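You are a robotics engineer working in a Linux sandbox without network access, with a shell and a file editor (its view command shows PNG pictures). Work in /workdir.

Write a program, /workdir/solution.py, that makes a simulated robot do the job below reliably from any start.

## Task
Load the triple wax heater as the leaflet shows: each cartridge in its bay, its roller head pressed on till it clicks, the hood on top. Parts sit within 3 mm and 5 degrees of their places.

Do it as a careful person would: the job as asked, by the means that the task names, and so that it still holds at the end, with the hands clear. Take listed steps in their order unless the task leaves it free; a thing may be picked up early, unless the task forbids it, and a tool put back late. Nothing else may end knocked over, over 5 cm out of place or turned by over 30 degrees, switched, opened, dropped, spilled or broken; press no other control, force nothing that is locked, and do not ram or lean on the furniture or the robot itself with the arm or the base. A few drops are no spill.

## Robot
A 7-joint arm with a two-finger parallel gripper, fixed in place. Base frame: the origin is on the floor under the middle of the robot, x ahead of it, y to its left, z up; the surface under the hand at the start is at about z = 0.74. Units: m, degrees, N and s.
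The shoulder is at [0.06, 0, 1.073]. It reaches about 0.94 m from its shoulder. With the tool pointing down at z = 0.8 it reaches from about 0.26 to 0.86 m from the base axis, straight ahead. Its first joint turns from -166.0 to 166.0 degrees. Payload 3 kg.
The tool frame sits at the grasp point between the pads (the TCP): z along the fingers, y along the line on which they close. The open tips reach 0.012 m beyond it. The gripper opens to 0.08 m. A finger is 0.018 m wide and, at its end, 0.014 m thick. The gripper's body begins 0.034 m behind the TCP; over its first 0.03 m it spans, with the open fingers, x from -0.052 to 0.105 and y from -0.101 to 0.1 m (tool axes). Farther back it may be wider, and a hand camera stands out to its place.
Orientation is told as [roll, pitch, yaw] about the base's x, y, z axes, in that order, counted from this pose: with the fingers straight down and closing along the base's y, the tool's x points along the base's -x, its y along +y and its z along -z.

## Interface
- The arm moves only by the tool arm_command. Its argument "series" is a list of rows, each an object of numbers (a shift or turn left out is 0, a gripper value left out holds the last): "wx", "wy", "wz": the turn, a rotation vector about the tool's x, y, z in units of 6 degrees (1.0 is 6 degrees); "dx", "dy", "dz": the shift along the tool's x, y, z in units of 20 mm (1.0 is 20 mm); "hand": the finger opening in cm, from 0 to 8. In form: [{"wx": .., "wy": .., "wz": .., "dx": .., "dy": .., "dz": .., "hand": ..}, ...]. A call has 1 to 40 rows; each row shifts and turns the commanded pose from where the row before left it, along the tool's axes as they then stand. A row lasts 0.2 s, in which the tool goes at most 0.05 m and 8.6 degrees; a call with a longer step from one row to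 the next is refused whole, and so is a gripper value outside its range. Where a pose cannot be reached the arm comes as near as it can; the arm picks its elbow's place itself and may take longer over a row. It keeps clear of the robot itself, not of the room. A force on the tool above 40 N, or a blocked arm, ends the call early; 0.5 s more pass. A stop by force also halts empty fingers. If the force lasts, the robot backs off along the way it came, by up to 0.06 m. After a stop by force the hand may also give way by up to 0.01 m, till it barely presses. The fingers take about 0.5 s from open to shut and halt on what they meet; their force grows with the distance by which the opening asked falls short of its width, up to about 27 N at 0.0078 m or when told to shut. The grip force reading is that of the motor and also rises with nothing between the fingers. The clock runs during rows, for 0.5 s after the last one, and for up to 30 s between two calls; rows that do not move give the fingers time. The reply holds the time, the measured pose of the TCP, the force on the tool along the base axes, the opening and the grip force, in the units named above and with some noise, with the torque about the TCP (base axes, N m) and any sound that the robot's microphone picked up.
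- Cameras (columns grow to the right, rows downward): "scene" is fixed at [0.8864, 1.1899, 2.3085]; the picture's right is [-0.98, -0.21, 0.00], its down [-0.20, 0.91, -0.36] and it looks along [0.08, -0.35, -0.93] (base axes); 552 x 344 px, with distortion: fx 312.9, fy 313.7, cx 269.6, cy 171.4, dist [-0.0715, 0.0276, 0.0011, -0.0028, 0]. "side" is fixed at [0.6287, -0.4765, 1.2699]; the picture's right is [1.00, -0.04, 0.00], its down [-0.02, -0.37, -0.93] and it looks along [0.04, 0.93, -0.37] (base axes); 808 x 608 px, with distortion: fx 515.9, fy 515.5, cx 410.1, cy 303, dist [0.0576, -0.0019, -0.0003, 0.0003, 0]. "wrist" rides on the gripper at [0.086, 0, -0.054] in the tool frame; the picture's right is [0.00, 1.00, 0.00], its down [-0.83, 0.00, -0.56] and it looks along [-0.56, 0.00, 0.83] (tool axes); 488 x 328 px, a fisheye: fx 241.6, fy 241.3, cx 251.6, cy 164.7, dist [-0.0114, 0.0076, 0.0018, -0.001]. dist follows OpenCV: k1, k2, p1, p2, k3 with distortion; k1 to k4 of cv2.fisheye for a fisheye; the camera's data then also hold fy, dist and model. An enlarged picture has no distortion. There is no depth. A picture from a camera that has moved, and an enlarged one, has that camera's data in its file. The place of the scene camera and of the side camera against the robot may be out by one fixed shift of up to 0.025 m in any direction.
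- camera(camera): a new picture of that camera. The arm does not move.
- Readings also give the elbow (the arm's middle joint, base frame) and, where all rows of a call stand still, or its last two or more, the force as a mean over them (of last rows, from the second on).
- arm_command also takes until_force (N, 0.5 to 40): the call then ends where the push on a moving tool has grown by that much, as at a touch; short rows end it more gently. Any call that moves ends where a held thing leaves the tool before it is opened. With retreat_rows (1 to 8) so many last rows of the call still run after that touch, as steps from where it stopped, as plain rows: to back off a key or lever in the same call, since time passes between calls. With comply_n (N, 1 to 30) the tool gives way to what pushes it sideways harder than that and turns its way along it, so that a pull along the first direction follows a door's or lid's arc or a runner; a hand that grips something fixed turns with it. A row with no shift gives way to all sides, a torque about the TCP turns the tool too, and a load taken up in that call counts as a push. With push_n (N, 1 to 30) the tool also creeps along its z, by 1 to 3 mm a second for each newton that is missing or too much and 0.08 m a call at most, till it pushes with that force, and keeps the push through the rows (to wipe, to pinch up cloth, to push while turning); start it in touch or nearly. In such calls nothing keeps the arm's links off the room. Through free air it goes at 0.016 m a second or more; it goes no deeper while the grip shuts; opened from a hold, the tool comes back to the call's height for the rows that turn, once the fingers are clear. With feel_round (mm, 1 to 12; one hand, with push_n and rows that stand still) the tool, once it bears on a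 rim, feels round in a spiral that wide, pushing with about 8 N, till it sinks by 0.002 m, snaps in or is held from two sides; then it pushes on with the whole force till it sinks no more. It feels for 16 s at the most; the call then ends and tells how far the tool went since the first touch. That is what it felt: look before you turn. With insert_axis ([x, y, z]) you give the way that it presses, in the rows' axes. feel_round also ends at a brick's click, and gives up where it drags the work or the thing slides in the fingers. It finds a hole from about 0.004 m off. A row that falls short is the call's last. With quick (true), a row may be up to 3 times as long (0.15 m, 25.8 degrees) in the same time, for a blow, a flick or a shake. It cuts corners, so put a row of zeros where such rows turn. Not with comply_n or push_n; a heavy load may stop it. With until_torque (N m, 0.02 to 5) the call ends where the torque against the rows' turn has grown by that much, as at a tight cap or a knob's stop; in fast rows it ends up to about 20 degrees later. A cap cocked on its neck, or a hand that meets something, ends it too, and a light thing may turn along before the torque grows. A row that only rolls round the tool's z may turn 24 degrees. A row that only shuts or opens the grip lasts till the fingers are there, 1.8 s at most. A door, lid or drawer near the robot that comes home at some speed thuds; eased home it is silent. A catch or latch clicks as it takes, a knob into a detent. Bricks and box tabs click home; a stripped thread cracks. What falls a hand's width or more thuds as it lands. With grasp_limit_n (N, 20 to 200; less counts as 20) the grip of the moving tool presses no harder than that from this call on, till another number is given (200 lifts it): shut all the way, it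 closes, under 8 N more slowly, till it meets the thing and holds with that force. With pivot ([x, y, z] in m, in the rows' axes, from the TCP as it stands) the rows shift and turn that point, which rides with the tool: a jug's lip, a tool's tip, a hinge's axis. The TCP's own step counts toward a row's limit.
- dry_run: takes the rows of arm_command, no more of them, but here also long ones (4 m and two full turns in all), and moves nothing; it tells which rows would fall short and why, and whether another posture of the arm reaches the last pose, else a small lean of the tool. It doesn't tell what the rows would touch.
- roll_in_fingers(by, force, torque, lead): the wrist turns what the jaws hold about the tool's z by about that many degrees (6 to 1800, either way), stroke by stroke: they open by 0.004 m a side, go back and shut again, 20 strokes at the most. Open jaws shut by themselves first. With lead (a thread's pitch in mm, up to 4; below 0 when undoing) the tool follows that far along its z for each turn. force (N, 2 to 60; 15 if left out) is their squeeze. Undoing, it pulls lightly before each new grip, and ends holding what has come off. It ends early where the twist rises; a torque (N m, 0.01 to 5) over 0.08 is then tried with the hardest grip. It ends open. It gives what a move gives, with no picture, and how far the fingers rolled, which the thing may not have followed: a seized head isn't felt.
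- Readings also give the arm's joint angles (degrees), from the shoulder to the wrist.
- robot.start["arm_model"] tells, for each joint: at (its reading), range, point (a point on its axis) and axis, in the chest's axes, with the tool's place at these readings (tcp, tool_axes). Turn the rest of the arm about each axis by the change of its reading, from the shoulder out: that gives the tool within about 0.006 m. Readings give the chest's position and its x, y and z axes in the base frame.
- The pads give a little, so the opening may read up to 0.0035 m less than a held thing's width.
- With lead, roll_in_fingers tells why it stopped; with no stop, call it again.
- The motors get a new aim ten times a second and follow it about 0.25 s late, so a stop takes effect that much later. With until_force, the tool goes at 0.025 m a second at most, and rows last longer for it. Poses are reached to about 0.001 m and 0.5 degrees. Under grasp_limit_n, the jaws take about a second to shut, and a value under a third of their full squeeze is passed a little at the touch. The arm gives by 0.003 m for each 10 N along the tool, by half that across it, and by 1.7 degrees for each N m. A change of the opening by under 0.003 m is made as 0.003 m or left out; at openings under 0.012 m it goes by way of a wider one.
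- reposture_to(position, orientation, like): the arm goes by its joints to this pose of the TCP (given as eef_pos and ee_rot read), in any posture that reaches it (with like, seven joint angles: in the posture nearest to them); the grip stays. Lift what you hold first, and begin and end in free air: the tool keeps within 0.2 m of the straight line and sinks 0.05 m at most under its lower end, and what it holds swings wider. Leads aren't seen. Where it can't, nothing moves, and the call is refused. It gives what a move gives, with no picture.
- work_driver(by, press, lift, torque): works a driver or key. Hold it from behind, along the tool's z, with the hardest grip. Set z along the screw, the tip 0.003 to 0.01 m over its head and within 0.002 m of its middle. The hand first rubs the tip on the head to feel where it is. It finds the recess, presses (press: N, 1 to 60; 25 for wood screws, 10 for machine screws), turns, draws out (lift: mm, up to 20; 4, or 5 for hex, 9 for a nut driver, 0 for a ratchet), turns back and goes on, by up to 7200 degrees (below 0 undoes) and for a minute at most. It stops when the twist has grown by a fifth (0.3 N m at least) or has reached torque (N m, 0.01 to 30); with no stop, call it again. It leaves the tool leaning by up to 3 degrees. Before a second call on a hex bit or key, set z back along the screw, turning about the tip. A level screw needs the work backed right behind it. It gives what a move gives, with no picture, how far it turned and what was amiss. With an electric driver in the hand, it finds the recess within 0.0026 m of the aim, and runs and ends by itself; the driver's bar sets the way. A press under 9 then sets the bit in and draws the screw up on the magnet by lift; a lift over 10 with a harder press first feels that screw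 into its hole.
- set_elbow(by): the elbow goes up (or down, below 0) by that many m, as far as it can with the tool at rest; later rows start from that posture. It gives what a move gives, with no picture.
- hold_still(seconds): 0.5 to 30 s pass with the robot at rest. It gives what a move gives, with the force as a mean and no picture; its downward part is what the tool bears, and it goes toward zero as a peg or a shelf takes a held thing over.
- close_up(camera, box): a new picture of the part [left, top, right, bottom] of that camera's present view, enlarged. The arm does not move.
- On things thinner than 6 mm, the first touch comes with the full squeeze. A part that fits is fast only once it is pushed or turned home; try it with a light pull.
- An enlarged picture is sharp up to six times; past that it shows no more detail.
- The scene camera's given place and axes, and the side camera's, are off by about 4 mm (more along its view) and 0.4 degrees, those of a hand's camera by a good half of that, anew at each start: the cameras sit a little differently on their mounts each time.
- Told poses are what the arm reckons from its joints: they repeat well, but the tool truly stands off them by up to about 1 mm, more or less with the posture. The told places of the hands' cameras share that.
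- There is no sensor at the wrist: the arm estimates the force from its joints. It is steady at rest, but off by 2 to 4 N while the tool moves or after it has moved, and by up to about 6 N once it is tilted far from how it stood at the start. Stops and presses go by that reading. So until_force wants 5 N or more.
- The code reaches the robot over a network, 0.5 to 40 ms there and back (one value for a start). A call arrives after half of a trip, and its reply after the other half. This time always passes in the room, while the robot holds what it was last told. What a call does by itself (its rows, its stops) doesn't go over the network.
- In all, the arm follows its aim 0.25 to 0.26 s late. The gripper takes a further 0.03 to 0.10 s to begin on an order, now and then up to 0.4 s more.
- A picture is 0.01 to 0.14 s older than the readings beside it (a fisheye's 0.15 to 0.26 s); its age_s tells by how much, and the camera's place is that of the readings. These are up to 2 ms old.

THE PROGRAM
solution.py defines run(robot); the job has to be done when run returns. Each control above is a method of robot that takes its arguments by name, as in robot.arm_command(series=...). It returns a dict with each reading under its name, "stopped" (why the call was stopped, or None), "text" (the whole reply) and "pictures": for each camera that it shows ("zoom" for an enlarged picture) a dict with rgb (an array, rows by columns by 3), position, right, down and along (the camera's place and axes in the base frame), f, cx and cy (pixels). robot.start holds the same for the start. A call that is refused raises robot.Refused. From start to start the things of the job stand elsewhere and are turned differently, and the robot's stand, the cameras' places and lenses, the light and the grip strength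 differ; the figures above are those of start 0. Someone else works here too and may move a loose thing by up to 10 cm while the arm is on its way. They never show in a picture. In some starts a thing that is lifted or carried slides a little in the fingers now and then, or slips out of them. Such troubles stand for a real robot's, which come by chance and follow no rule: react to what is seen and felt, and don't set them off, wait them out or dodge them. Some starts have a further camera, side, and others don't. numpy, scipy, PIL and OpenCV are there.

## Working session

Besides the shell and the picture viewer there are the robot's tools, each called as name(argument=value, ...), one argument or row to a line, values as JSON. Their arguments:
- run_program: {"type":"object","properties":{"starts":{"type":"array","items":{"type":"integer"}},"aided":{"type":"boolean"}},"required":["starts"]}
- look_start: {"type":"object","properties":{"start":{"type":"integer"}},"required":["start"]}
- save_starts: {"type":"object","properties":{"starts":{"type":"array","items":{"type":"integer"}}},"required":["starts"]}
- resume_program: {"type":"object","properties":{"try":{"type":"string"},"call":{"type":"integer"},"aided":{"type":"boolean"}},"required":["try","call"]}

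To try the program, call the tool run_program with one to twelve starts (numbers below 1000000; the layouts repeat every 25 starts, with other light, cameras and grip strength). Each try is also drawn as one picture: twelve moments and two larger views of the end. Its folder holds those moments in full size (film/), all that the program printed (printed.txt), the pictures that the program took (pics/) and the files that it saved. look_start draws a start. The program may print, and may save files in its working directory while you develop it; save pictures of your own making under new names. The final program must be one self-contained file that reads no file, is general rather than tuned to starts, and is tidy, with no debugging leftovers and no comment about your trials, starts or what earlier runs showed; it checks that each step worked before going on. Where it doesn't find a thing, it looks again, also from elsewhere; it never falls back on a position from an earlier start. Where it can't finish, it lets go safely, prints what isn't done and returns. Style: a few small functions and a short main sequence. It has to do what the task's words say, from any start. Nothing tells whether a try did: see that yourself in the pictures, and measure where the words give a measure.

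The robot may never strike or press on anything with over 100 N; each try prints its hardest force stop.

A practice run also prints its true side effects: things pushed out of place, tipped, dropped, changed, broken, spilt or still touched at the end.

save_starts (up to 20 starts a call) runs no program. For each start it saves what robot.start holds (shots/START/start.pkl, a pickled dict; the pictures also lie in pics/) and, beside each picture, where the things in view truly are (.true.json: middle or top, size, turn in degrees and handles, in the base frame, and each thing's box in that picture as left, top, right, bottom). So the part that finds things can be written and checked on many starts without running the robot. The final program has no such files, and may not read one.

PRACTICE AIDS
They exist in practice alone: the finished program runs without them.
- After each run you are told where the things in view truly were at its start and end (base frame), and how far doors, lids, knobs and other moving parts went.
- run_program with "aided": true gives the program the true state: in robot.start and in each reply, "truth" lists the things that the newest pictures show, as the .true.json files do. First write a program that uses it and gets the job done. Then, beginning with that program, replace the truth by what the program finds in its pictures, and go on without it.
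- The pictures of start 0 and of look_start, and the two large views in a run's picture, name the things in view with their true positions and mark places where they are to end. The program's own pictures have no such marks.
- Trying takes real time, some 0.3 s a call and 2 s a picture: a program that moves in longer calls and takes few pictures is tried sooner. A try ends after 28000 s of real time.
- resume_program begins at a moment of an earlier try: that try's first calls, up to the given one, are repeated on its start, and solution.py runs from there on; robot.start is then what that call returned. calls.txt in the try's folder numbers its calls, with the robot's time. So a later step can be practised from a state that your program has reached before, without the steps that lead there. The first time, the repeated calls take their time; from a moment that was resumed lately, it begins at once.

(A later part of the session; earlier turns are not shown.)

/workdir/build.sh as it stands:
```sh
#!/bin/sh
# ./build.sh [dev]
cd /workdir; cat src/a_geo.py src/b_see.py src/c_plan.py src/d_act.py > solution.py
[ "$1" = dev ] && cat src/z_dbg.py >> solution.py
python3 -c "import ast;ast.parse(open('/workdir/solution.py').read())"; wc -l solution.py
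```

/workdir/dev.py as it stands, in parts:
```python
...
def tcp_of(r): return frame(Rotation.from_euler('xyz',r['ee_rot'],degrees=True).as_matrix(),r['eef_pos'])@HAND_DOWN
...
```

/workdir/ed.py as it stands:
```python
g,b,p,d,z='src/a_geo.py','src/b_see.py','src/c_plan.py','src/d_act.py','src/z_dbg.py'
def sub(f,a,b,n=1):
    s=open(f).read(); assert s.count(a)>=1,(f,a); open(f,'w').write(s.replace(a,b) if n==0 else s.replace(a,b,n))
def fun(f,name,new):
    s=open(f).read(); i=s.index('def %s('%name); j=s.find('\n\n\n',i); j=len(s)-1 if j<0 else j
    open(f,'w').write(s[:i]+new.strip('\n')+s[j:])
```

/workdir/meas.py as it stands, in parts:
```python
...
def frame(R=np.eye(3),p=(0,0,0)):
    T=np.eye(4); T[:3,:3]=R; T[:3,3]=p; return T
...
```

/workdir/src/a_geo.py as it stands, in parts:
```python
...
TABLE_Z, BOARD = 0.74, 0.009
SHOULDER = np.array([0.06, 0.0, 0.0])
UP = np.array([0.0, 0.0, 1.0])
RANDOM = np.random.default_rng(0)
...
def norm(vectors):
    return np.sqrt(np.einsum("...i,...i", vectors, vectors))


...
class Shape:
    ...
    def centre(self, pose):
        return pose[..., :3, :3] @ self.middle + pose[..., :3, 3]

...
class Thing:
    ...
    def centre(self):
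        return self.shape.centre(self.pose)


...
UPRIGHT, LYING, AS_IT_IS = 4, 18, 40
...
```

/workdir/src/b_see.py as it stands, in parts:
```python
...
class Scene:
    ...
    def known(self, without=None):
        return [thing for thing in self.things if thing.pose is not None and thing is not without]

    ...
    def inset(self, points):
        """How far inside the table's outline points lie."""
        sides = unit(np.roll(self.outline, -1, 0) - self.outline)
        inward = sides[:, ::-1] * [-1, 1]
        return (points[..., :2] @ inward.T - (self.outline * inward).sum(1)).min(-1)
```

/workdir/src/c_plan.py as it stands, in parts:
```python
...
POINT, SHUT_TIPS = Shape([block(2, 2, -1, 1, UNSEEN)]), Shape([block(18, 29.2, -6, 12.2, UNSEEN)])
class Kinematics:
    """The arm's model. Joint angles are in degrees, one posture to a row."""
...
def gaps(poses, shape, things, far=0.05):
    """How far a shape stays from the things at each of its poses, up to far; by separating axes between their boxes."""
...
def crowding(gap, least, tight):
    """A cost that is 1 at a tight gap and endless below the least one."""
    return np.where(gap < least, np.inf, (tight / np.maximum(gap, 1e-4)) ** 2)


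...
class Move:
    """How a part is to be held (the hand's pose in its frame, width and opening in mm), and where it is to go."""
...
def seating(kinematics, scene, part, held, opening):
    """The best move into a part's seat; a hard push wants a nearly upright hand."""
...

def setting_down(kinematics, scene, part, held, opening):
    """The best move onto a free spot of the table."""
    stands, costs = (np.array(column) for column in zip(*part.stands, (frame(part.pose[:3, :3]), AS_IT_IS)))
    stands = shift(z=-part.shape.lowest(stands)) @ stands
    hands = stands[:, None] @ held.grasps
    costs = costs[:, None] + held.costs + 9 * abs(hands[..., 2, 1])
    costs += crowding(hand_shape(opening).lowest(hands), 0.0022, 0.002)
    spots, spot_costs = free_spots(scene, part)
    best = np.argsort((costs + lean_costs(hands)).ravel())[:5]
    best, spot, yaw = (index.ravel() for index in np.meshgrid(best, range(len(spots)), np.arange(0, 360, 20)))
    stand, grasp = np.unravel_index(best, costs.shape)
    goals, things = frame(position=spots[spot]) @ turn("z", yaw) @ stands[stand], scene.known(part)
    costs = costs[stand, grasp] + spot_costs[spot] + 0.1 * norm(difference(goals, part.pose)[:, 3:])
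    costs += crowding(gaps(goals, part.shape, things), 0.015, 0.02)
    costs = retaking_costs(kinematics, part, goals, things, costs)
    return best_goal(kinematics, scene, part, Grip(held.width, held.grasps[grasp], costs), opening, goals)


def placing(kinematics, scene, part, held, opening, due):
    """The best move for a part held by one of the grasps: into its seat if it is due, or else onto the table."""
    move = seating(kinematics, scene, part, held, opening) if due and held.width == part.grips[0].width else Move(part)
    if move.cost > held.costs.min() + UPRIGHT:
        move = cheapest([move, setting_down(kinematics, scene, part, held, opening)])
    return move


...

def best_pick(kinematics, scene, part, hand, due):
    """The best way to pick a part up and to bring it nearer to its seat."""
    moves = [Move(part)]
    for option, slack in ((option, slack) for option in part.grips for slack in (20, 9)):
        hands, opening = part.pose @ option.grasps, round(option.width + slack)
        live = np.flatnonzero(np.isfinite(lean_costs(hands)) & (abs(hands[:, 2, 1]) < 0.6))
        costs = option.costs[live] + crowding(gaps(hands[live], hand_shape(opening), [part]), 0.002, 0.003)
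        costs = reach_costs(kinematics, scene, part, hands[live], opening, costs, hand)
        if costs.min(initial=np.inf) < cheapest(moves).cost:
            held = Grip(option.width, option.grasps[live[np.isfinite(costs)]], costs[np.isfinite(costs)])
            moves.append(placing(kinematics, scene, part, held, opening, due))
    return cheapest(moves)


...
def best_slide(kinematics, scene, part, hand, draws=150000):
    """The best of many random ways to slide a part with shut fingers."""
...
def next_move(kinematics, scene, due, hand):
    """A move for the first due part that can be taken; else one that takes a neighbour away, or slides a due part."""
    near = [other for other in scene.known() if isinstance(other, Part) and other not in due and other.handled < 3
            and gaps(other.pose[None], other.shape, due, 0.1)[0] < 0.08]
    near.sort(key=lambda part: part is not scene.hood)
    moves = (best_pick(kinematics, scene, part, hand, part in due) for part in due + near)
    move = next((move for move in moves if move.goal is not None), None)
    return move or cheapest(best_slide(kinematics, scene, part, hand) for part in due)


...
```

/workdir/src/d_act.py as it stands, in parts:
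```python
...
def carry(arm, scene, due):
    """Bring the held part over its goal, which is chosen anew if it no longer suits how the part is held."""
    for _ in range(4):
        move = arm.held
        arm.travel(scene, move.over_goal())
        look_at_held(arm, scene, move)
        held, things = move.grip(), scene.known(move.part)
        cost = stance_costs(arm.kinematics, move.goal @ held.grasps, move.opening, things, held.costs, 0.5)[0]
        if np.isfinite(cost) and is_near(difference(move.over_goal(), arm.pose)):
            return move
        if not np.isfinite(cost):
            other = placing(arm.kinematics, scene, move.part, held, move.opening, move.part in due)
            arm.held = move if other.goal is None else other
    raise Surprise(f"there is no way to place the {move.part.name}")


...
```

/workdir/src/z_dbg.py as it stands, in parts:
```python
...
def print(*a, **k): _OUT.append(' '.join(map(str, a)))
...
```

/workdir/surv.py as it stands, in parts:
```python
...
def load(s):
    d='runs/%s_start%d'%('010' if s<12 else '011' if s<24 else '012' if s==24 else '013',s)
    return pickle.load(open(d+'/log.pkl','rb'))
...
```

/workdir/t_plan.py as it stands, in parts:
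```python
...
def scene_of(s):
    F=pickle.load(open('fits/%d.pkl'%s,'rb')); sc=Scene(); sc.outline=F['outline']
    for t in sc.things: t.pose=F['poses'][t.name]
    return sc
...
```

View /workdir/v/a.png

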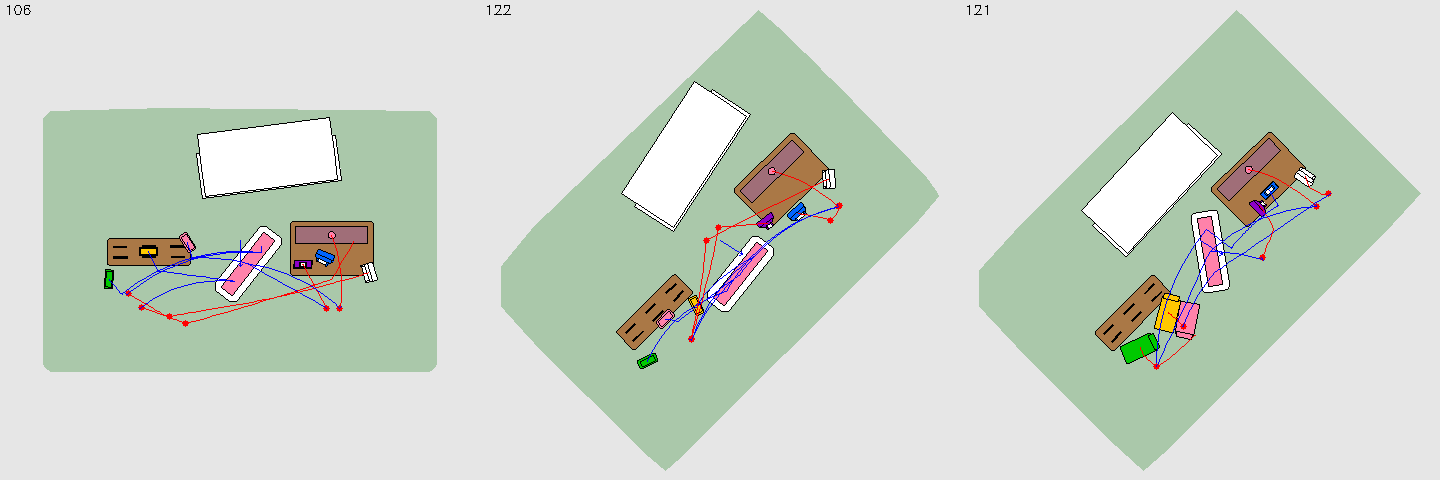

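```bash
cd /workdir && python3 - <<'E'
from ed import *
fun(p,'free_spots','''
def free_spots(scene, part, count=10):
    """Scattered, roomy places well inside the table and in easy reach; their costs vary once the part is much handled.

    Places near the part are best, and those to which it need not be lifted over anything."""
    points = np.stack(np.meshgrid(np.arange(-0.6, 0.8, 0.04), np.arange(-0.7, 0.7, 0.04), [TABLE_Z]), -1).reshape(-1, 3)
    reach, things = norm((points - SHOULDER)[:, :2]), scene.known(part)
    points = points[(scene.inset(points) > 0.1) & (reach > 0.38) & (reach < 0.68)]
    room = gaps(frame(position=points), POINT, things, 0.2)
    costs = crowding(room, 0.04, 0.09) + 3 * norm(points - part.centre) + crowding(scene.inset(points), 0, 0.24)
    costs += RANDOM.random(len(costs)) * max(part.handled - 3, 0) / 2
    on_way = frame(position=np.linspace([*part.centre[:2], TABLE_Z], points, 9)[2:-2] + 0.05 * UP)
    costs += 2 * (np.min([gaps(places, POINT, things) for places in on_way], 0) < 0.03)
    best, ranks = [], costs.copy()
    for _ in range(count):
        best.append(ranks.argmin())
        ranks += crowding(norm(points - points[best[-1]]), 0.01, 0.05)
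    return points[best], costs[best]
''')
E
./build.sh dev; time python3 t_plan.py "[100+k for k in range(25) if k!=19]" | cut -c1-420
```

```text
1803 solution.py
== 101 | rose t90 c30 w56 l15>15 t90 | rose t90 c12 w56 l27>63 t0 | aloe t90 c11 w56 l18>72 t0 | wide t102 c26 w54 l18>10 t100 | wide t110 c17 w54 l35>57 t18 | narr t120 c28 w54 l31>7 t100 | narr t110 c17 w54 l35>57 t18 | medi t115 c26 w54 l10>14 t100 | medi t110 c18 w54 l35>57 t18 n16 21s
== 100 | rose t90 c11 w56 l36>54 t0 | aloe t90 c26 w56 l4>3 t90 | aloe t90 c11 w56 l27>63 t0 | wide t110 c25 w54 l5>5 t100 | wide t110 c17 w54 l35>57 t18 | narr t103 c29 w54 l34>35 t100 | narr t110 c21 w54 l32>57 t21 | medi t111 c27 w54 l30>41 t100 | medi t110 c17 w54 l35>57 t18 n16 22s
== 103 | rose t90 c10 w25 l57>33 t0 | wide t111 c20 w54 l54>36 t21 | narr t120 c24 w54 l41>54 t27 | medi t111 c20 w54 l30>57 t24 n11 16s
== 102 | aloe t90 c11 w56 l48>42 t0 | wide t113 c18 w54 l62>36 t15 | narr t91 c26 w54 l11>2 t100 | narr t110 c23 w54 l29>57 t24 | medi t111 c21 w54 l51>36 t24 n12 18s
== 105 | wide t118 c22 w54 l55>39 t24 | narr t114 c29 w54 l16>1 t100 | narr t110 c18 w54 l35>57 t18 | medi t110 c27 w54 l5>5 t100 | medi t110 c20 w54 l35>57 t18 n12 15s
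== 104 | hone t90 c28 w56 l30>30 t90 | hone t90 c12 w56 l18>72 t0 | wide t110 c26 w54 l2>8 t100 | wide t110 c18 w54 l35>57 t18 | narr t106 c28 w54 l26>29 t100 | narr t110 c18 w54 l35>57 t18 | medi t85 c19 w54 l10>57 t18 n14 18s
== 106 | narr t1 c16 w54 l46>42 t3 | hood t0 c12 w20 l0>0 t0 | wide t110 c27 w54 l2>8 t100 | wide t110 c19 w54 l35>57 t18 | medi t110 c28 w54 l2>8 t100 | medi t110 c19 w54 l35>57 t18 n13 17s
== 107 | wide t131 c25 w54 l6>26 t100 | wide t110 c17 w54 l35>57 t18 | medi t0 c14 w54 l18>18 t0 | hood t0 c10 w20 l0>0 t0 | narr t110 c25 w54 l47>36 t27 n12 17s
== 109 | wide t123 c22 w54 l40>57 t27 | narr t90 c21 w54 l12>57 t21 | medi t113 c20 w54 l38>54 t21 n10 14s
== 108 | aloe t90 c13 w56 l18>72 t0 | narr t90 c20 w54 l30>36 t24 | medi t111 c20 w54 l54>36 t21 | hood t0 c10 w20 l0>0 t0 | wide t109 c26 w54 l11>1 t100 | wide t110 c19 w54 l35>57 t18 n13 19s
== 111 | wide t111 c26 w54 l12>23 t100 | wide t110 c17 w54 l35>57 t18 | narr t116 c26 w54 l8>11 t100 | narr t110 c17 w54 l35>57 t18 | medi t102 c26 w54 l17>10 t100 | medi t110 c17 w54 l35>57 t18 | hood t6 c5 w20 l18>24 SEAT n13 18s
== 110 | hone t0 c6 w25 l18>18 SEAT | rose t90 c26 w56 l9>9 t90 | rose t90 c11 w56 l30>60 t0 | aloe t0 c9 w56 l21>21 t0 | wide t89 c22 w54 l26>36 t27 | narr t91 c16 w54 l52>36 t3 | medi t110 c20 w54 l32>57 t21 n13 22s
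== 113 | wide t111 c21 w54 l48>36 t27 | narr t91 c14 w54 l34>51 t6 | medi t111 c24 w54 l27>57 t27 n10 14s
== 112 | wide t110 c17 w54 l41>54 t15 | narr t119 c27 w54 l18>35 t100 | narr t110 c18 w54 l35>57 t18 | medi t0 c13 w54 l9>9 t0 n11 17s
== 114 | aloe t90 c27 w56 l9>9 t90 | aloe t90 c11 w56 l21>69 t0 | wide t120 c22 w54 l57>36 t27 | medi t0 c13 w54 l6>6 t0 | narr t90 c16 w54 l57>33 t0 n12 19s
== 115 | wide t106 c26 w54 l16>14 t100 | wide t110 c18 w54 l35>57 t18 | medi t115 c26 w54 l10>20 t100 | medi t110 c17 w54 l35>57 t18 | hood t0 c10 w20 l0>0 t0 n12 17s
== 117 | aloe t90 c11 w56 l18>72 t0 | wide t110 c29 w54 l43>53 t100 | wide t110 c19 w54 l35>57 t18 | medi t110 c21 w54 l35>57 t18 | hood t0 c10 w20 l3>3 t0 | narr t84 c16 w54 l32>51 t3 n13 17s
== 116 | hone t90 c30 w56 l18>18 t90 | hone t90 c11 w56 l24>66 t0 | rose t90 c12 w56 l18>72 t0 | narr t85 c18 w54 l31>36 t18 | hood t0 c10 w20 l0>0 t0 | wide t110 c24 w54 l26>57 t27 | medi t111 c20 w54 l36>57 t18 n14 19s
== 120 | hone t90 c16 w56 l27>63 t0 | rose t90 c30 w56 l18>18 t90 | rose t90 c12 w56 l18>72 t0 | wide t117 c20 w54 l57>36 t24 | narr t90 c25 w54 l3>13 t100 | narr t110 c20 w54 l50>36 t24 | medi t110 c26 w54 l2>8 t100 | medi t110 c18 w54 l35>57 t18 n15 21s
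== 118 | wide t102 c26 w54 l13>8 t100 | wide t110 c17 w54 l35>57 t18 | hood t0 c12 w20 l0>0 t0 | hood t0 c8 w20 l0>0 t0 | hood t0 c8 w20 l0>0 t0 | medi t1 c-2 w0 l9>9 t1 | medi t0 c16 w54 l6>6 t0 | narr t90 c-1 w0 l35>35 t90 | narr t90 c16 w54 l33>51 t6 n16 33s
== 122 | wide t102 c25 w54 l19>13 t100 | wide t110 c18 w54 l35>57 t18 | medi t111 c25 w54 l6>17 t100 | medi t110 c18 w54 l35>57 t18 | hood t0 c10 w20 l0>0 t0 | narr t89 c29 w54 l25>14 t100 | narr t110 c17 w54 l35>57 t18 n14 20s
== 121 | aloe t90 c12 w56 l18>72 t0 | rose t90 c-6 w0 l12>12 t90 | rose t90 c11 w56 l39>51 t0 | hone t87 c12 w56 l30>57 t0 | wide t107 c18 w54 l41>54 t15 | hood t0 c12 w20 l0>0 t0 | narr t90 c23 w54 l15>54 t21 n14 30s
== 124 | aloe t0 c9 w56 l12>12 t0 | wide t110 c25 w54 l2>8 t100 | wide t110 c17 w54 l35>57 t18 | medi t115 c20 w54 l39>54 t24 | hood t0 c10 w20 l0>0 t0 | narr t90 c14 w54 l36>51 t3 n13 20s
== 123 | hone t0 c7 w25 l18>18 SEAT | aloe t0 c10 w56 l24>24 t0 | narr t90 c26 w54 l15>5 t100 | narr t110 c17 w54 l35>57 t18 | medi t1 c4 w24 l6>6 SEAT | hood t0 c11 w20 l6>6 t0 | wide t110 c26 w54 l2>8 t100 | wide t110 c18 w54 l35>57 t18 n13 21s
real	3m54.070s
user	7m41.293s
sys	0m2.258s
```

```bash
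cd /workdir && time python3 t23.py "[118,106,122,108,121,117]"
```

```text
106 moves 13 detour [0, 9, 9, 9, 10, 9] inset [27, 32, 20, 19, 19, 19, 12, 12, 13, 12, 12, 13, 19]
122 moves 14 detour [0, 8, 0, 8, 0, 32, 8] inset [27, 26, 20, 21, 20, 19, 19, 19, 20, 20, 21, 20, 20, 20]
121 moves 14 detour [7, 8, 10, 7, 9, 21] inset [20, 20, 18, 20, 23, 23, 20, 20, 20, 20, 20, 28, 20]
real	1m3.106s
user	2m2.617s
sys	0m1.323s
```

View /workdir/v/a.png

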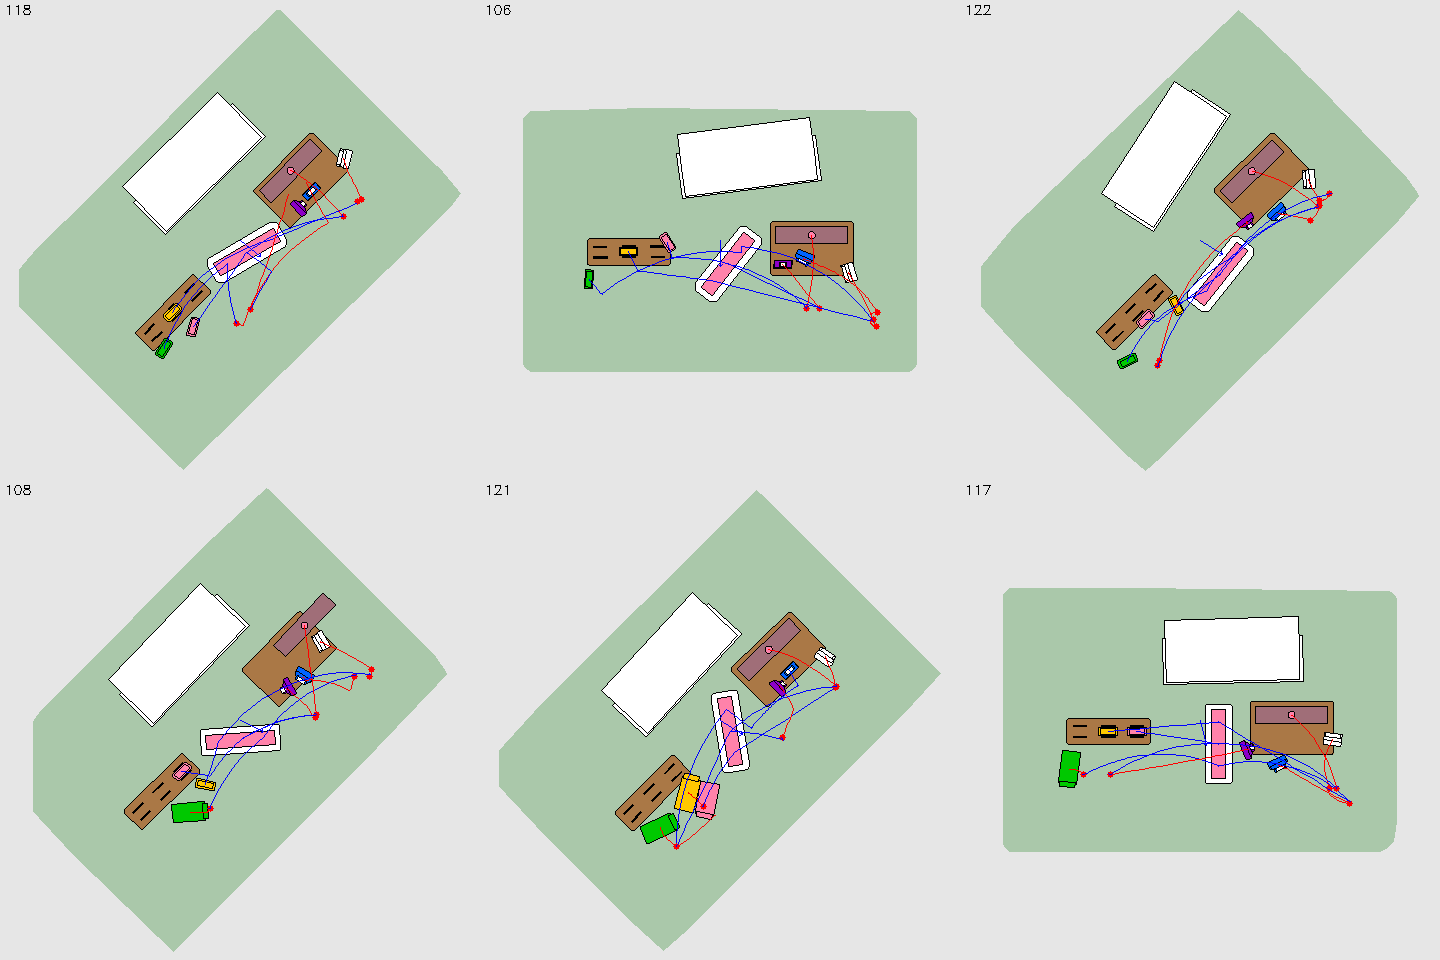

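```bash
cd /workdir && python3 - <<'E'
from ed import *
sub(p,'''def setting_down(kinematics, scene, part, held, opening):
    """The best move onto a free spot of the table."""''','''def setting_down(kinematics, scene, part, held, opening, away_from=()):
    """The best move onto a free spot of the table, if possible well away from the parts named."""''')
sub(p,'''    costs += crowding(gaps(goals, part.shape, things), 0.015, 0.02)
''','''    costs += crowding(gaps(goals, part.shape, things), 0.015, 0.02)
    costs += 30 * (0.2 - gaps(goals, part.shape, away_from, 0.2))
''')
sub(p,'''    move = seating(kinematics, scene, part, held, opening) if due and held.width == part.grips[0].width else Move(part)
    if move.cost > held.costs.min() + UPRIGHT:
''','''    if part not in due:
        return setting_down(kinematics, scene, part, held, opening, away_from=due)
    move = seating(kinematics, scene, part, held, opening) if held.width == part.grips[0].width else Move(part)
    if move.cost > held.costs.min() + UPRIGHT:
''')
sub(p,'best_pick(kinematics, scene, part, hand, part in due)','best_pick(kinematics, scene, part, hand, due)')
sub(d,'move.opening, move.part in due)','move.opening, due)')
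E
./build.sh dev; time python3 t23.py "[118,106,122,108,121,117]"
```

```text
1806 solution.py
118 moves 11 detour [6, 9, 22, 9] inset [31, 29, 22, 18, 20, 21, 20, 21, 20, 22, 20]
122 moves 14 detour [0, 8, 0, 8, 0, 19, 18] inset [27, 26, 20, 21, 20, 19, 19, 19, 20, 19, 13, 13, 20, 19]
117 moves 13 detour [7, 8, 10, 8, 0, 31] inset [31, 32, 20, 23, 19, 14, 14, 14, 14, 18, 23, 23, 18]
106 moves 12 detour [0, 30, 9, 0, 10] inset [27, 32, 20, 19, 19, 19, 19, 19, 17, 18, 19, 19]
108 moves 12 detour [2, 8, 13, 30, 6] inset [29, 29, 22, 23, 20, 20, 18, 19, 17, 19, 19, 20]
121 moves 14 detour [7, 8, 10, 7, 31, 8] inset [20, 20, 18, 20, 23, 23, 20, 20, 15, 20, 20, 28, 23]
real	1m0.088s
user	1m47.062s
sys	0m0.827s
```

View /workdir/v/a.png

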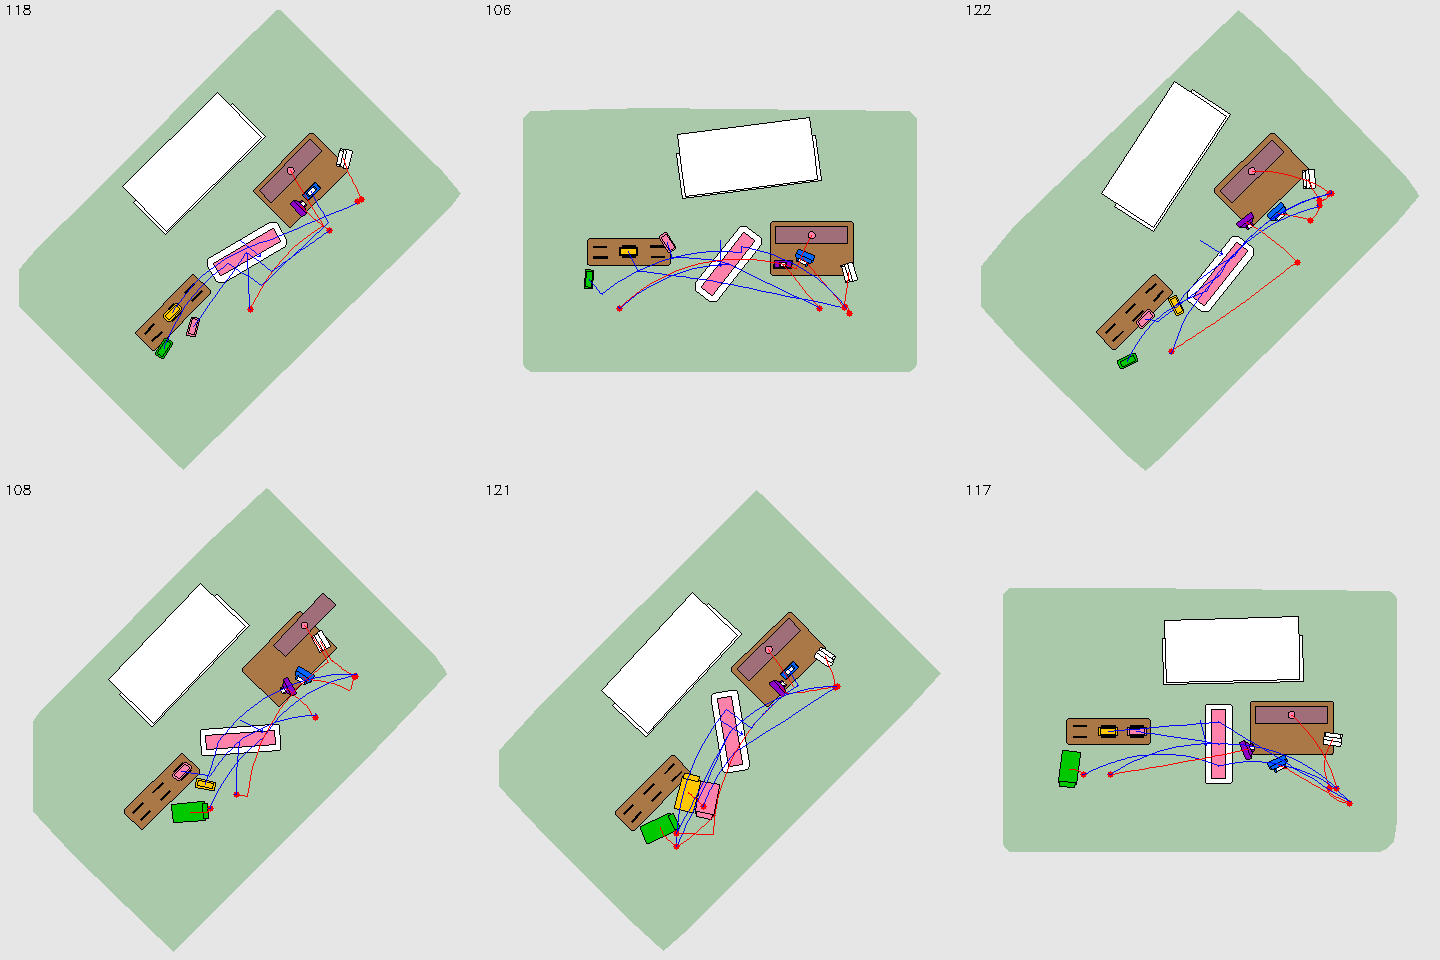

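```bash
cd /workdir && time python3 t_plan.py "[100+k for k in range(25) if k!=19]" > v/plan.txt; awk '{printf "%s:%s ", $2, $(NF-1)}' v/plan.txt; grep -c ' w0 ' v/plan.txt; grep -E 'NONE|NOROUTE| w0 ' v/plan.txt | cut -c1-400
```

```text
101:n16 100:n16 103:n11 102:n12 105:n12 104:n14 106:n12 107:n12 109:n10 108:n12 111:n13 110:n13 113:n10 112:n11 115:n12 114:n12 117:n13 116:n14 118:n11 120:n15 122:n14 121:n14 123:n12 124:n13 1
== 121 | aloe t90 c12 w56 l18>72 t0 | rose t90 c-6 w0 l5>5 t90 | rose t90 c11 w56 l39>51 t0 | hone t87 c12 w56 l30>57 t0 | wide t107 c18 w54 l41>54 t15 | hood t0 c12 w20 l0>0 t0 | narr t90 c15 w54 l27>54 t9 n14 30s
real	3m46.364s
user	7m22.588s
sys	0m2.025s
```

```bash
cd /workdir && cat t35.py; /usr/bin/time -v python3 t35.py 2>&1 | grep -E 'Maximum res|Elapsed|^[a-z0-9(]' | head -20
```

```text
from lg import *
from t_top import top,grid
L=log('025_start116'); l=L[145]; sc=scene_at(l); F=pickle.load(open('fits/116.pkl','rb')); sc.outline=F['outline']
st=pickle.load(open('shots/16/start.pkl','rb')); K=Kinematics(st); p=thing(sc,'narrow'); T=[]
for k in range(4):
    m=best_slide(K,sc,p,tcp_of(l['r'])); h=p.pose@m.grasp; way=difference(m.goal,p.pose)[:3]
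    g=gaps(frame(position=np.linspace(0,1,8)[:,None]*way)@h,hand_shape(0),[p]); print(np.round(way,3),np.round(g*1e3,1),'low',round(hand_shape(0).lowest(h),4),'tip',np.round((h@shift(z=.0122))[:3,3]-p.centre,3),'lean',round(tilt(h@HAND_DOWN)))
    T.append(top(sc,p,'',[Thing('hand',Shape(hand_shape(0).pieces[0:1]+hand_shape(0).pieces[3:4]),frame(position=s*way)@h) for s in (0,1)],half=.12))
print(np.round(p.pose,3),p.shape.highest(p.pose))
grid(T,4)
```

```bash
cd /workdir && ls runs/025_start116; du -sh runs; df -h . | tail -1; python3 - <<'E'
from t_plan import *
import resource
sc=scene_of(121); st=pickle.load(open('shots/21/start.pkl','rb')); K=Kinematics(st)
print(resource.getrusage(0).ru_maxrss/1024)
for p in (sc.cartridges[1],sc.heads[1]):
    t=time.time(); m=best_slide(K,sc,p,tcp_of(st)); print(time.time()-t,m.cost,resource.getrusage(0).ru_maxrss/1024)
E
tail -n2 runs/025_start11[06]/printed.txt; time python3 t_mv.py "range(3,6)"
```

```text
calls.txt
film.png
full.txt
printed.txt
solution.py
2.3G	runs
/dev/vda        252G  4.0G   78G   5% /
90.97265625
4.507024049758911 -5.728927814539248 247.98046875
2.8654677867889404 0.8002812862196438 247.98046875
==> runs/025_start110/printed.txt <==
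Looking again: not all that is needed is in sight.
DEV CAP; left: ['hood', 'narrow head'] real 2794 cpu 363 rss 468

==> runs/025_start116/printed.txt <==
Looking again: the narrow head has been slid aside.
DEV CAP; left: ['hood', 'narrow head'] real 2497 cpu 354 rss 620
NONE (122,5) medium head t111 r0.53:
72 nudge 2 drag 0 bad [(122, 5)]
real	1m12.998s
user	2m22.128s
sys	0m1.216s
```

```bash
cd /workdir && ./build.sh dev && rm -rf src_026 && cp -r src src_026 && python3 t_top.py "[(122,5)]"
```

```text
1806 solution.py
```

View /workdir/v/a.png

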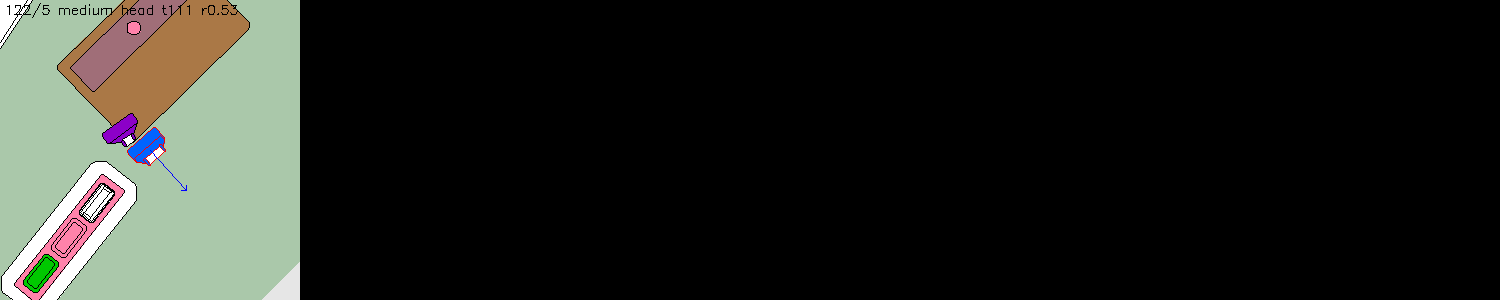

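run_program(
  starts=[110,116,120,125,126,127,128,129],
  aided=true,
)

```text
start 110: the program ran to its end; ended at 1407 s after 837 calls; force stops 0; side effects: none; picture: runs/026_start110/film.png
truly, at the start (base frame, m): triple wax heater middle [0.414, 0.589, 0.782], turned 32.0 degrees; honey wax cartridge middle [0.272, 0.803, 0.803], turned -45.0 degrees; rose wax cartridge middle [0.194, 0.741, 0.752], turned -94.0 degrees; aloe wax cartridge middle [0.142, 0.83, 0.794], turned -164.0 degrees; clear hood middle [0.772, 0.365, 0.797], turned 126.0 degrees; wide roller head middle [0.667, 0.282, 0.753], turned 119.0 degrees; narrow roller head middle [0.594, 0.464, 0.761], turned -65.0 degrees; medium roller head middle [0.574, 0.375, 0.751], turned 134.0 degrees; roller head board middle [0.668, 0.421, 0.744], turned -45.0 degrees
truly, at the end (base frame, m): triple wax heater middle [0.414, 0.589, 0.782], turned 32.0 degrees; honey wax cartridge middle [0.358, 0.554, 0.809], turned 32.0 degrees; rose wax cartridge middle [0.415, 0.589, 0.809], turned -148.0 degrees; aloe wax cartridge middle [0.471, 0.624, 0.809], turned -148.0 degrees; clear hood middle [0.414, 0.588, 0.866], turned -148.0 degrees; wide roller head middle [0.358, 0.554, 0.87], turned -148.0 degrees; narrow roller head middle [0.415, 0.589, 0.871], turned -148.0 degrees; medium roller head middle [0.471, 0.624, 0.87], turned -147.0 degrees; wax heater leaflet middle [0.635, 0.801, 0.873], turned -42.0 degrees; cartridge board middle [0.272, 0.803, 0.752], turned -45.0 degrees; roller head board middle [0.668, 0.421, 0.744], turned -45.0 degrees
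Looking again: the wide head slipped out of the fingers.
Looking again: the wide head slipped out of the fingers.
Looking again: the wide head slipped out of the fingers.
Looking again: the hood slipped out of the fingers.
Looking again: the hood has been slid aside.
Looking again: the hood has been slid aside.
Looking again: the hood is not as expected.
Looking again: the hood has been slid aside.
Looking again: no grasp of the hood holds up to a look.
Looking again: no grasp of the hood holds up to a look.
Looking again: no grasp of the hood holds up to a look.
The heater is loaded. real 1303 cpu 221 rss 469

start 116: the program ran to its end; ended at 621 s after 398 calls; force stops 0; side effects: none; picture: runs/026_start116/film.png
truly, at the start (base frame, m): triple wax heater middle [0.409, 0.611, 0.782], turned 22.0 degrees; honey wax cartridge middle [0.373, 0.713, 0.752], turned -119.0 degrees; rose wax cartridge middle [0.208, 0.709, 0.752], turned -170.0 degrees; aloe wax cartridge middle [0.124, 0.835, 0.794], turned -101.0 degrees; clear hood middle [0.661, 0.484, 0.797], turned -45.0 degrees; wide roller head middle [0.691, 0.345, 0.76], turned 72.0 degrees; narrow roller head middle [0.483, 0.47, 0.753], turned 105.0 degrees; medium roller head middle [0.576, 0.461, 0.76], turned 48.0 degrees
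truly, at the end (base frame, m): triple wax heater middle [0.409, 0.611, 0.782], turned 22.0 degrees; honey wax cartridge middle [0.349, 0.587, 0.809], turned -158.0 degrees; rose wax cartridge middle [0.41, 0.612, 0.809], turned -158.0 degrees; aloe wax cartridge middle [0.471, 0.637, 0.809], turned -158.0 degrees; clear hood middle [0.41, 0.612, 0.866], turned -157.0 degrees; wide roller head middle [0.349, 0.587, 0.87], turned 22.0 degrees; narrow roller head middle [0.41, 0.612, 0.87], turned -158.0 degrees; medium roller head middle [0.471, 0.637, 0.871], turned -158.0 degrees; wax heater leaflet middle [0.589, 0.815, 0.873], turned -43.0 degrees; roller head board middle [0.633, 0.456, 0.744], turned -45.0 degrees; cartridge board middle [0.236, 0.838, 0.752], turned -45.0 degrees
Looking again: the wide head slipped out of the fingers.
The heater is loaded. real 661 cpu 93 rss 459

start 120: the program ran to its end; ended at 1219 s after 781 calls; force stops 0; side effects: none; picture: runs/026_start120/film.png
truly, at the start (base frame, m): triple wax heater middle [0.361, 0.542, 0.782], turned 47.0 degrees; honey wax cartridge middle [0.236, 0.647, 0.752], turned -157.0 degrees; rose wax cartridge middle [0.399, 0.767, 0.752], turned 140.0 degrees; aloe wax cartridge middle [0.098, 0.79, 0.794], turned 41.0 degrees; clear hood middle [0.725, 0.353, 0.797], turned 132.0 degrees; wide roller head middle [0.642, 0.232, 0.752], turned -40.0 degrees; narrow roller head middle [0.529, 0.391, 0.761], turned 97.0 degrees; medium roller head middle [0.556, 0.315, 0.751], turned -171.0 degrees; cartridge board middle [0.237, 0.767, 0.752], turned -45.0 degrees
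truly, at the end (base frame, m): triple wax heater middle [0.361, 0.543, 0.782], turned 47.0 degrees; honey wax cartridge middle [0.317, 0.494, 0.809], turned 47.0 degrees; rose wax cartridge middle [0.362, 0.543, 0.809], turned 47.0 degrees; aloe wax cartridge middle [0.406, 0.592, 0.809], turned -133.0 degrees; clear hood middle [0.361, 0.542, 0.866], turned -132.0 degrees; wide roller head middle [0.317, 0.494, 0.87], turned -133.0 degrees; narrow roller head middle [0.362, 0.543, 0.871], turned 47.0 degrees; medium roller head middle [0.406, 0.592, 0.871], turned 47.0 degrees; cartridge board middle [0.237, 0.767, 0.752], turned -45.0 degrees; wax heater leaflet middle [0.687, 0.673, 0.873], turned -31.0 degrees; roller head board middle [0.633, 0.385, 0.744], turned -45.0 degrees
Looking again: the rose cartridge slipped out of the fingers.
Looking again: the narrow head slipped out of the fingers.
Looking again: the narrow head is not as expected.
Looking again: the narrow head met something on its way down.
Looking again: the narrow head slipped out of the fingers.
Looking again: the medium head slipped out of the fingers.
Looking again: the hood slipped out of the fingers.
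Looking again: the hood slipped out of the fingers.
Looking again: the hood slipped out of the fingers.
The heater is loaded. real 1136 cpu 153 rss 480

start 125: the program ran to its end; ended at 1225 s after 771 calls; force stops 2, the hardest at 40 N; side effects: none; picture: runs/026_start125/film.png
truly, at the start (base frame, m): triple wax heater middle [0.414, 0.416, 0.782], turned -37.0 degrees; honey wax cartridge middle [0.272, 0.661, 0.803], turned -45.0 degrees; rose wax cartridge middle [0.192, 0.577, 0.752], turned -59.0 degrees; aloe wax cartridge middle [0.09, 0.796, 0.752], turned 34.0 degrees; clear hood middle [0.789, 0.278, 0.797], turned 2.0 degrees; wide roller head middle [0.639, 0.166, 0.751], turned 142.0 degrees; narrow roller head middle [0.537, 0.28, 0.757], turned -163.0 degrees; medium roller head middle [0.59, 0.347, 0.76], turned -30.0 degrees; cartridge board middle [0.272, 0.661, 0.752], turned -45.0 degrees
truly, at the end (base frame, m): triple wax heater middle [0.414, 0.416, 0.782], turned -37.0 degrees; honey wax cartridge middle [0.361, 0.457, 0.809], turned -37.0 degrees; rose wax cartridge middle [0.414, 0.417, 0.809], turned -37.0 degrees; aloe wax cartridge middle [0.466, 0.376, 0.809], turned 142.0 degrees; clear hood middle [0.789, 0.278, 0.797], turned 2.0 degrees; wide roller head middle [0.63, 0.083, 0.751], turned 46.0 degrees; narrow roller head middle [0.414, 0.417, 0.871], turned 142.0 degrees; medium roller head middle [0.568, 0.124, 0.751], turned 19.0 degrees; roller head board middle [0.668, 0.279, 0.744], turned -45.0 degrees; red valve middle [0.651, 0.113, 0.547], turned 135.0 degrees; red valve middle [0.684, 0.079, 0.547], turned 135.0 degrees; valve board middle [0.684, 0.147, 0.531], turned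 -45.0 degrees; aspirator middle [0.709, 0.115, 0.388], turned -45.0 degrees
Looking again: the rose cartridge is not as expected.
Looking again: the heater is not as expected.
Looking again: the aloe cartridge is not as expected.
Looking again: the aloe cartridge does not come up as planned.
Looking again: the heater is not as expected.
Looking again: the wide head is not as expected.
Looking again: the wide head is not as expected.
Looking again: the narrow head is not as expected.
Looking again: the narrow head is not as expected.
Looking again: the hand met something on its way down to the narrow head.
Looking again: the narrow head is not as expected.
Looking again: the medium head is not as expected.
Looking again: the hand met something on its way down to the medium head.
DEV CAP; left: ['hood', 'medium head', 'wide head'] real 1078 cpu 171 rss 462

start 126: the program ran to its end; ended at 732 s after 477 calls; force stops 1, the hardest at 40 N; side effects: none; picture: runs/026_start126/film.png
truly, at the start (base frame, m): triple wax heater middle [0.417, 0.488, 0.782], turned -45.0 degrees; honey wax cartridge middle [0.245, 0.655, 0.794], turned -168.0 degrees; rose wax cartridge middle [0.402, 0.755, 0.752], turned 123.0 degrees; aloe wax cartridge middle [0.128, 0.716, 0.752], turned 134.0 degrees; clear hood middle [0.697, 0.378, 0.797], turned -45.0 degrees; wide roller head middle [0.671, 0.219, 0.757], turned -167.0 degrees; narrow roller head middle [0.522, 0.355, 0.755], turned 30.0 degrees; medium roller head middle [0.559, 0.317, 0.755], turned -81.0 degrees
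truly, at the end (base frame, m): triple wax heater middle [0.417, 0.488, 0.782], turned -45.0 degrees; honey wax cartridge middle [0.37, 0.535, 0.809], turned -45.0 degrees; rose wax cartridge middle [0.417, 0.488, 0.809], turned 135.0 degrees; aloe wax cartridge middle [0.465, 0.441, 0.809], turned -45.0 degrees; clear hood middle [0.418, 0.487, 0.866], turned -45.0 degrees; wide roller head middle [0.37, 0.535, 0.871], turned -45.0 degrees; narrow roller head middle [0.417, 0.488, 0.871], turned 135.0 degrees; medium roller head middle [0.465, 0.442, 0.871], turned 135.0 degrees; wax heater leaflet middle [0.665, 0.719, 0.873], turned -45.0 degrees; cartridge board middle [0.272, 0.731, 0.752], turned -45.0 degrees; roller head board middle [0.668, 0.35, 0.744], turned -45.0 degrees
Looking again: the rose cartridge slipped out of the fingers.
Looking again: the rose cartridge slipped out of the fingers.
The heater is loaded. real 754 cpu 100 rss 487

start 127: the program ran to its end; ended at 551 s after 339 calls; force stops 0; side effects: none; picture: runs/026_start127/film.png
truly, at the start (base frame, m): triple wax heater middle [0.575, 0.111, 0.782], turned -117.0 degrees; honey wax cartridge middle [0.61, 0.375, 0.803], turned -90.0 degrees; rose wax cartridge middle [0.538, 0.346, 0.794], turned -63.0 degrees; aloe wax cartridge middle [0.502, 0.45, 0.752], turned 110.0 degrees; clear hood middle [0.659, -0.277, 0.797], turned -88.0 degrees; wide roller head middle [0.544, -0.287, 0.76], turned -80.0 degrees; narrow roller head middle [0.592, -0.057, 0.761], turned -100.0 degrees; medium roller head middle [0.544, -0.162, 0.76], turned -166.0 degrees; roller head board middle [0.62, -0.175, 0.744], turned -90.0 degrees
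truly, at the end (base frame, m): triple wax heater middle [0.575, 0.111, 0.782], turned -117.0 degrees; honey wax cartridge middle [0.606, 0.17, 0.809], turned -117.0 degrees; rose wax cartridge middle [0.575, 0.112, 0.809], turned -117.0 degrees; aloe wax cartridge middle [0.545, 0.053, 0.809], turned 62.0 degrees; clear hood middle [0.575, 0.111, 0.866], turned -117.0 degrees; wide roller head middle [0.606, 0.17, 0.87], turned -117.0 degrees; narrow roller head middle [0.575, 0.112, 0.87], turned 62.0 degrees; medium roller head middle [0.545, 0.053, 0.871], turned -117.0 degrees; wax heater leaflet middle [0.873, 0.095, 0.873], turned -88.0 degrees; cartridge board middle [0.61, 0.375, 0.752], turned -90.0 degrees; roller head board middle [0.62, -0.175, 0.744], turned -90.0 degrees
The heater is loaded. real 562 cpu 78 rss 483

start 128: the program ran to its end; ended at 594 s after 389 calls; force stops 0; side effects: none; picture: runs/026_start128/film.png
truly, at the start (base frame, m): triple wax heater middle [0.335, 0.556, 0.782], turned -32.0 degrees; honey wax cartridge middle [0.201, 0.803, 0.803], turned -45.0 degrees; rose wax cartridge middle [0.161, 0.67, 0.768], turned 50.0 degrees; aloe wax cartridge middle [0.123, 0.78, 0.794], turned 124.0 degrees; clear hood middle [0.715, 0.427, 0.797], turned -103.0 degrees; wide roller head middle [0.626, 0.294, 0.76], turned -91.0 degrees; narrow roller head middle [0.487, 0.385, 0.755], turned 39.0 degrees; medium roller head middle [0.551, 0.364, 0.76], turned 52.0 degrees
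truly, at the end (base frame, m): triple wax heater middle [0.335, 0.556, 0.782], turned -32.0 degrees; honey wax cartridge middle [0.279, 0.591, 0.809], turned -31.0 degrees; rose wax cartridge middle [0.335, 0.556, 0.809], turned 148.0 degrees; aloe wax cartridge middle [0.391, 0.522, 0.809], turned 148.0 degrees; clear hood middle [0.335, 0.556, 0.866], turned -32.0 degrees; wide roller head middle [0.279, 0.591, 0.871], turned -31.0 degrees; narrow roller head middle [0.335, 0.556, 0.871], turned -32.0 degrees; medium roller head middle [0.392, 0.522, 0.87], turned 148.0 degrees; wax heater leaflet middle [0.561, 0.798, 0.873], turned -47.0 degrees; cartridge board middle [0.202, 0.803, 0.752], turned -45.0 degrees; roller head board middle [0.598, 0.421, 0.744], turned -45.0 degrees
Looking again: the hood slipped out of the fingers.
The heater is loaded. real 609 cpu 86 rss 482

start 129: the program ran to its end; ended at 1025 s after 647 calls; force stops 0; side effects: none; picture: runs/026_start129/film.png
truly, at the start (base frame, m): triple wax heater middle [0.309, 0.517, 0.782], turned -41.0 degrees; honey wax cartridge middle [0.133, 0.632, 0.752], turned -15.0 degrees; rose wax cartridge middle [0.227, 0.706, 0.803], turned -45.0 degrees; aloe wax cartridge middle [0.035, 0.781, 0.794], turned 96.0 degrees; clear hood middle [0.688, 0.387, 0.792], turned -58.0 degrees; wide roller head middle [0.564, 0.278, 0.76], turned -132.0 degrees; narrow roller head middle [0.44, 0.379, 0.757], turned -149.0 degrees; medium roller head middle [0.492, 0.316, 0.754], turned 105.0 degrees
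truly, at the end (base frame, m): triple wax heater middle [0.309, 0.517, 0.782], turned -41.0 degrees; honey wax cartridge middle [0.259, 0.561, 0.809], turned 139.0 degrees; rose wax cartridge middle [0.309, 0.518, 0.809], turned -41.0 degrees; aloe wax cartridge middle [0.36, 0.474, 0.809], turned 139.0 degrees; clear hood middle [0.308, 0.517, 0.866], turned 139.0 degrees; wide roller head middle [0.259, 0.561, 0.871], turned -41.0 degrees; narrow roller head middle [0.309, 0.518, 0.871], turned 140.0 degrees; medium roller head middle [0.36, 0.474, 0.87], turned -42.0 degrees; wax heater leaflet middle [0.582, 0.722, 0.873], turned -44.0 degrees; cartridge board middle [0.166, 0.767, 0.752], turned -45.0 degrees; roller head board middle [0.562, 0.386, 0.744], turned -45.0 degrees
Looking again: the honey cartridge slipped out of the fingers.
Looking again: the hand met something on its way down to the honey cartridge.
Looking again: the wide head is not as expected.
Looking again: the wide head slipped out of the fingers.
Looking again: the wide head slipped out of the fingers.
Looking again: the wide head slipped out of the fingers.
The heater is loaded. real 991 cpu 120 rss 476
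```

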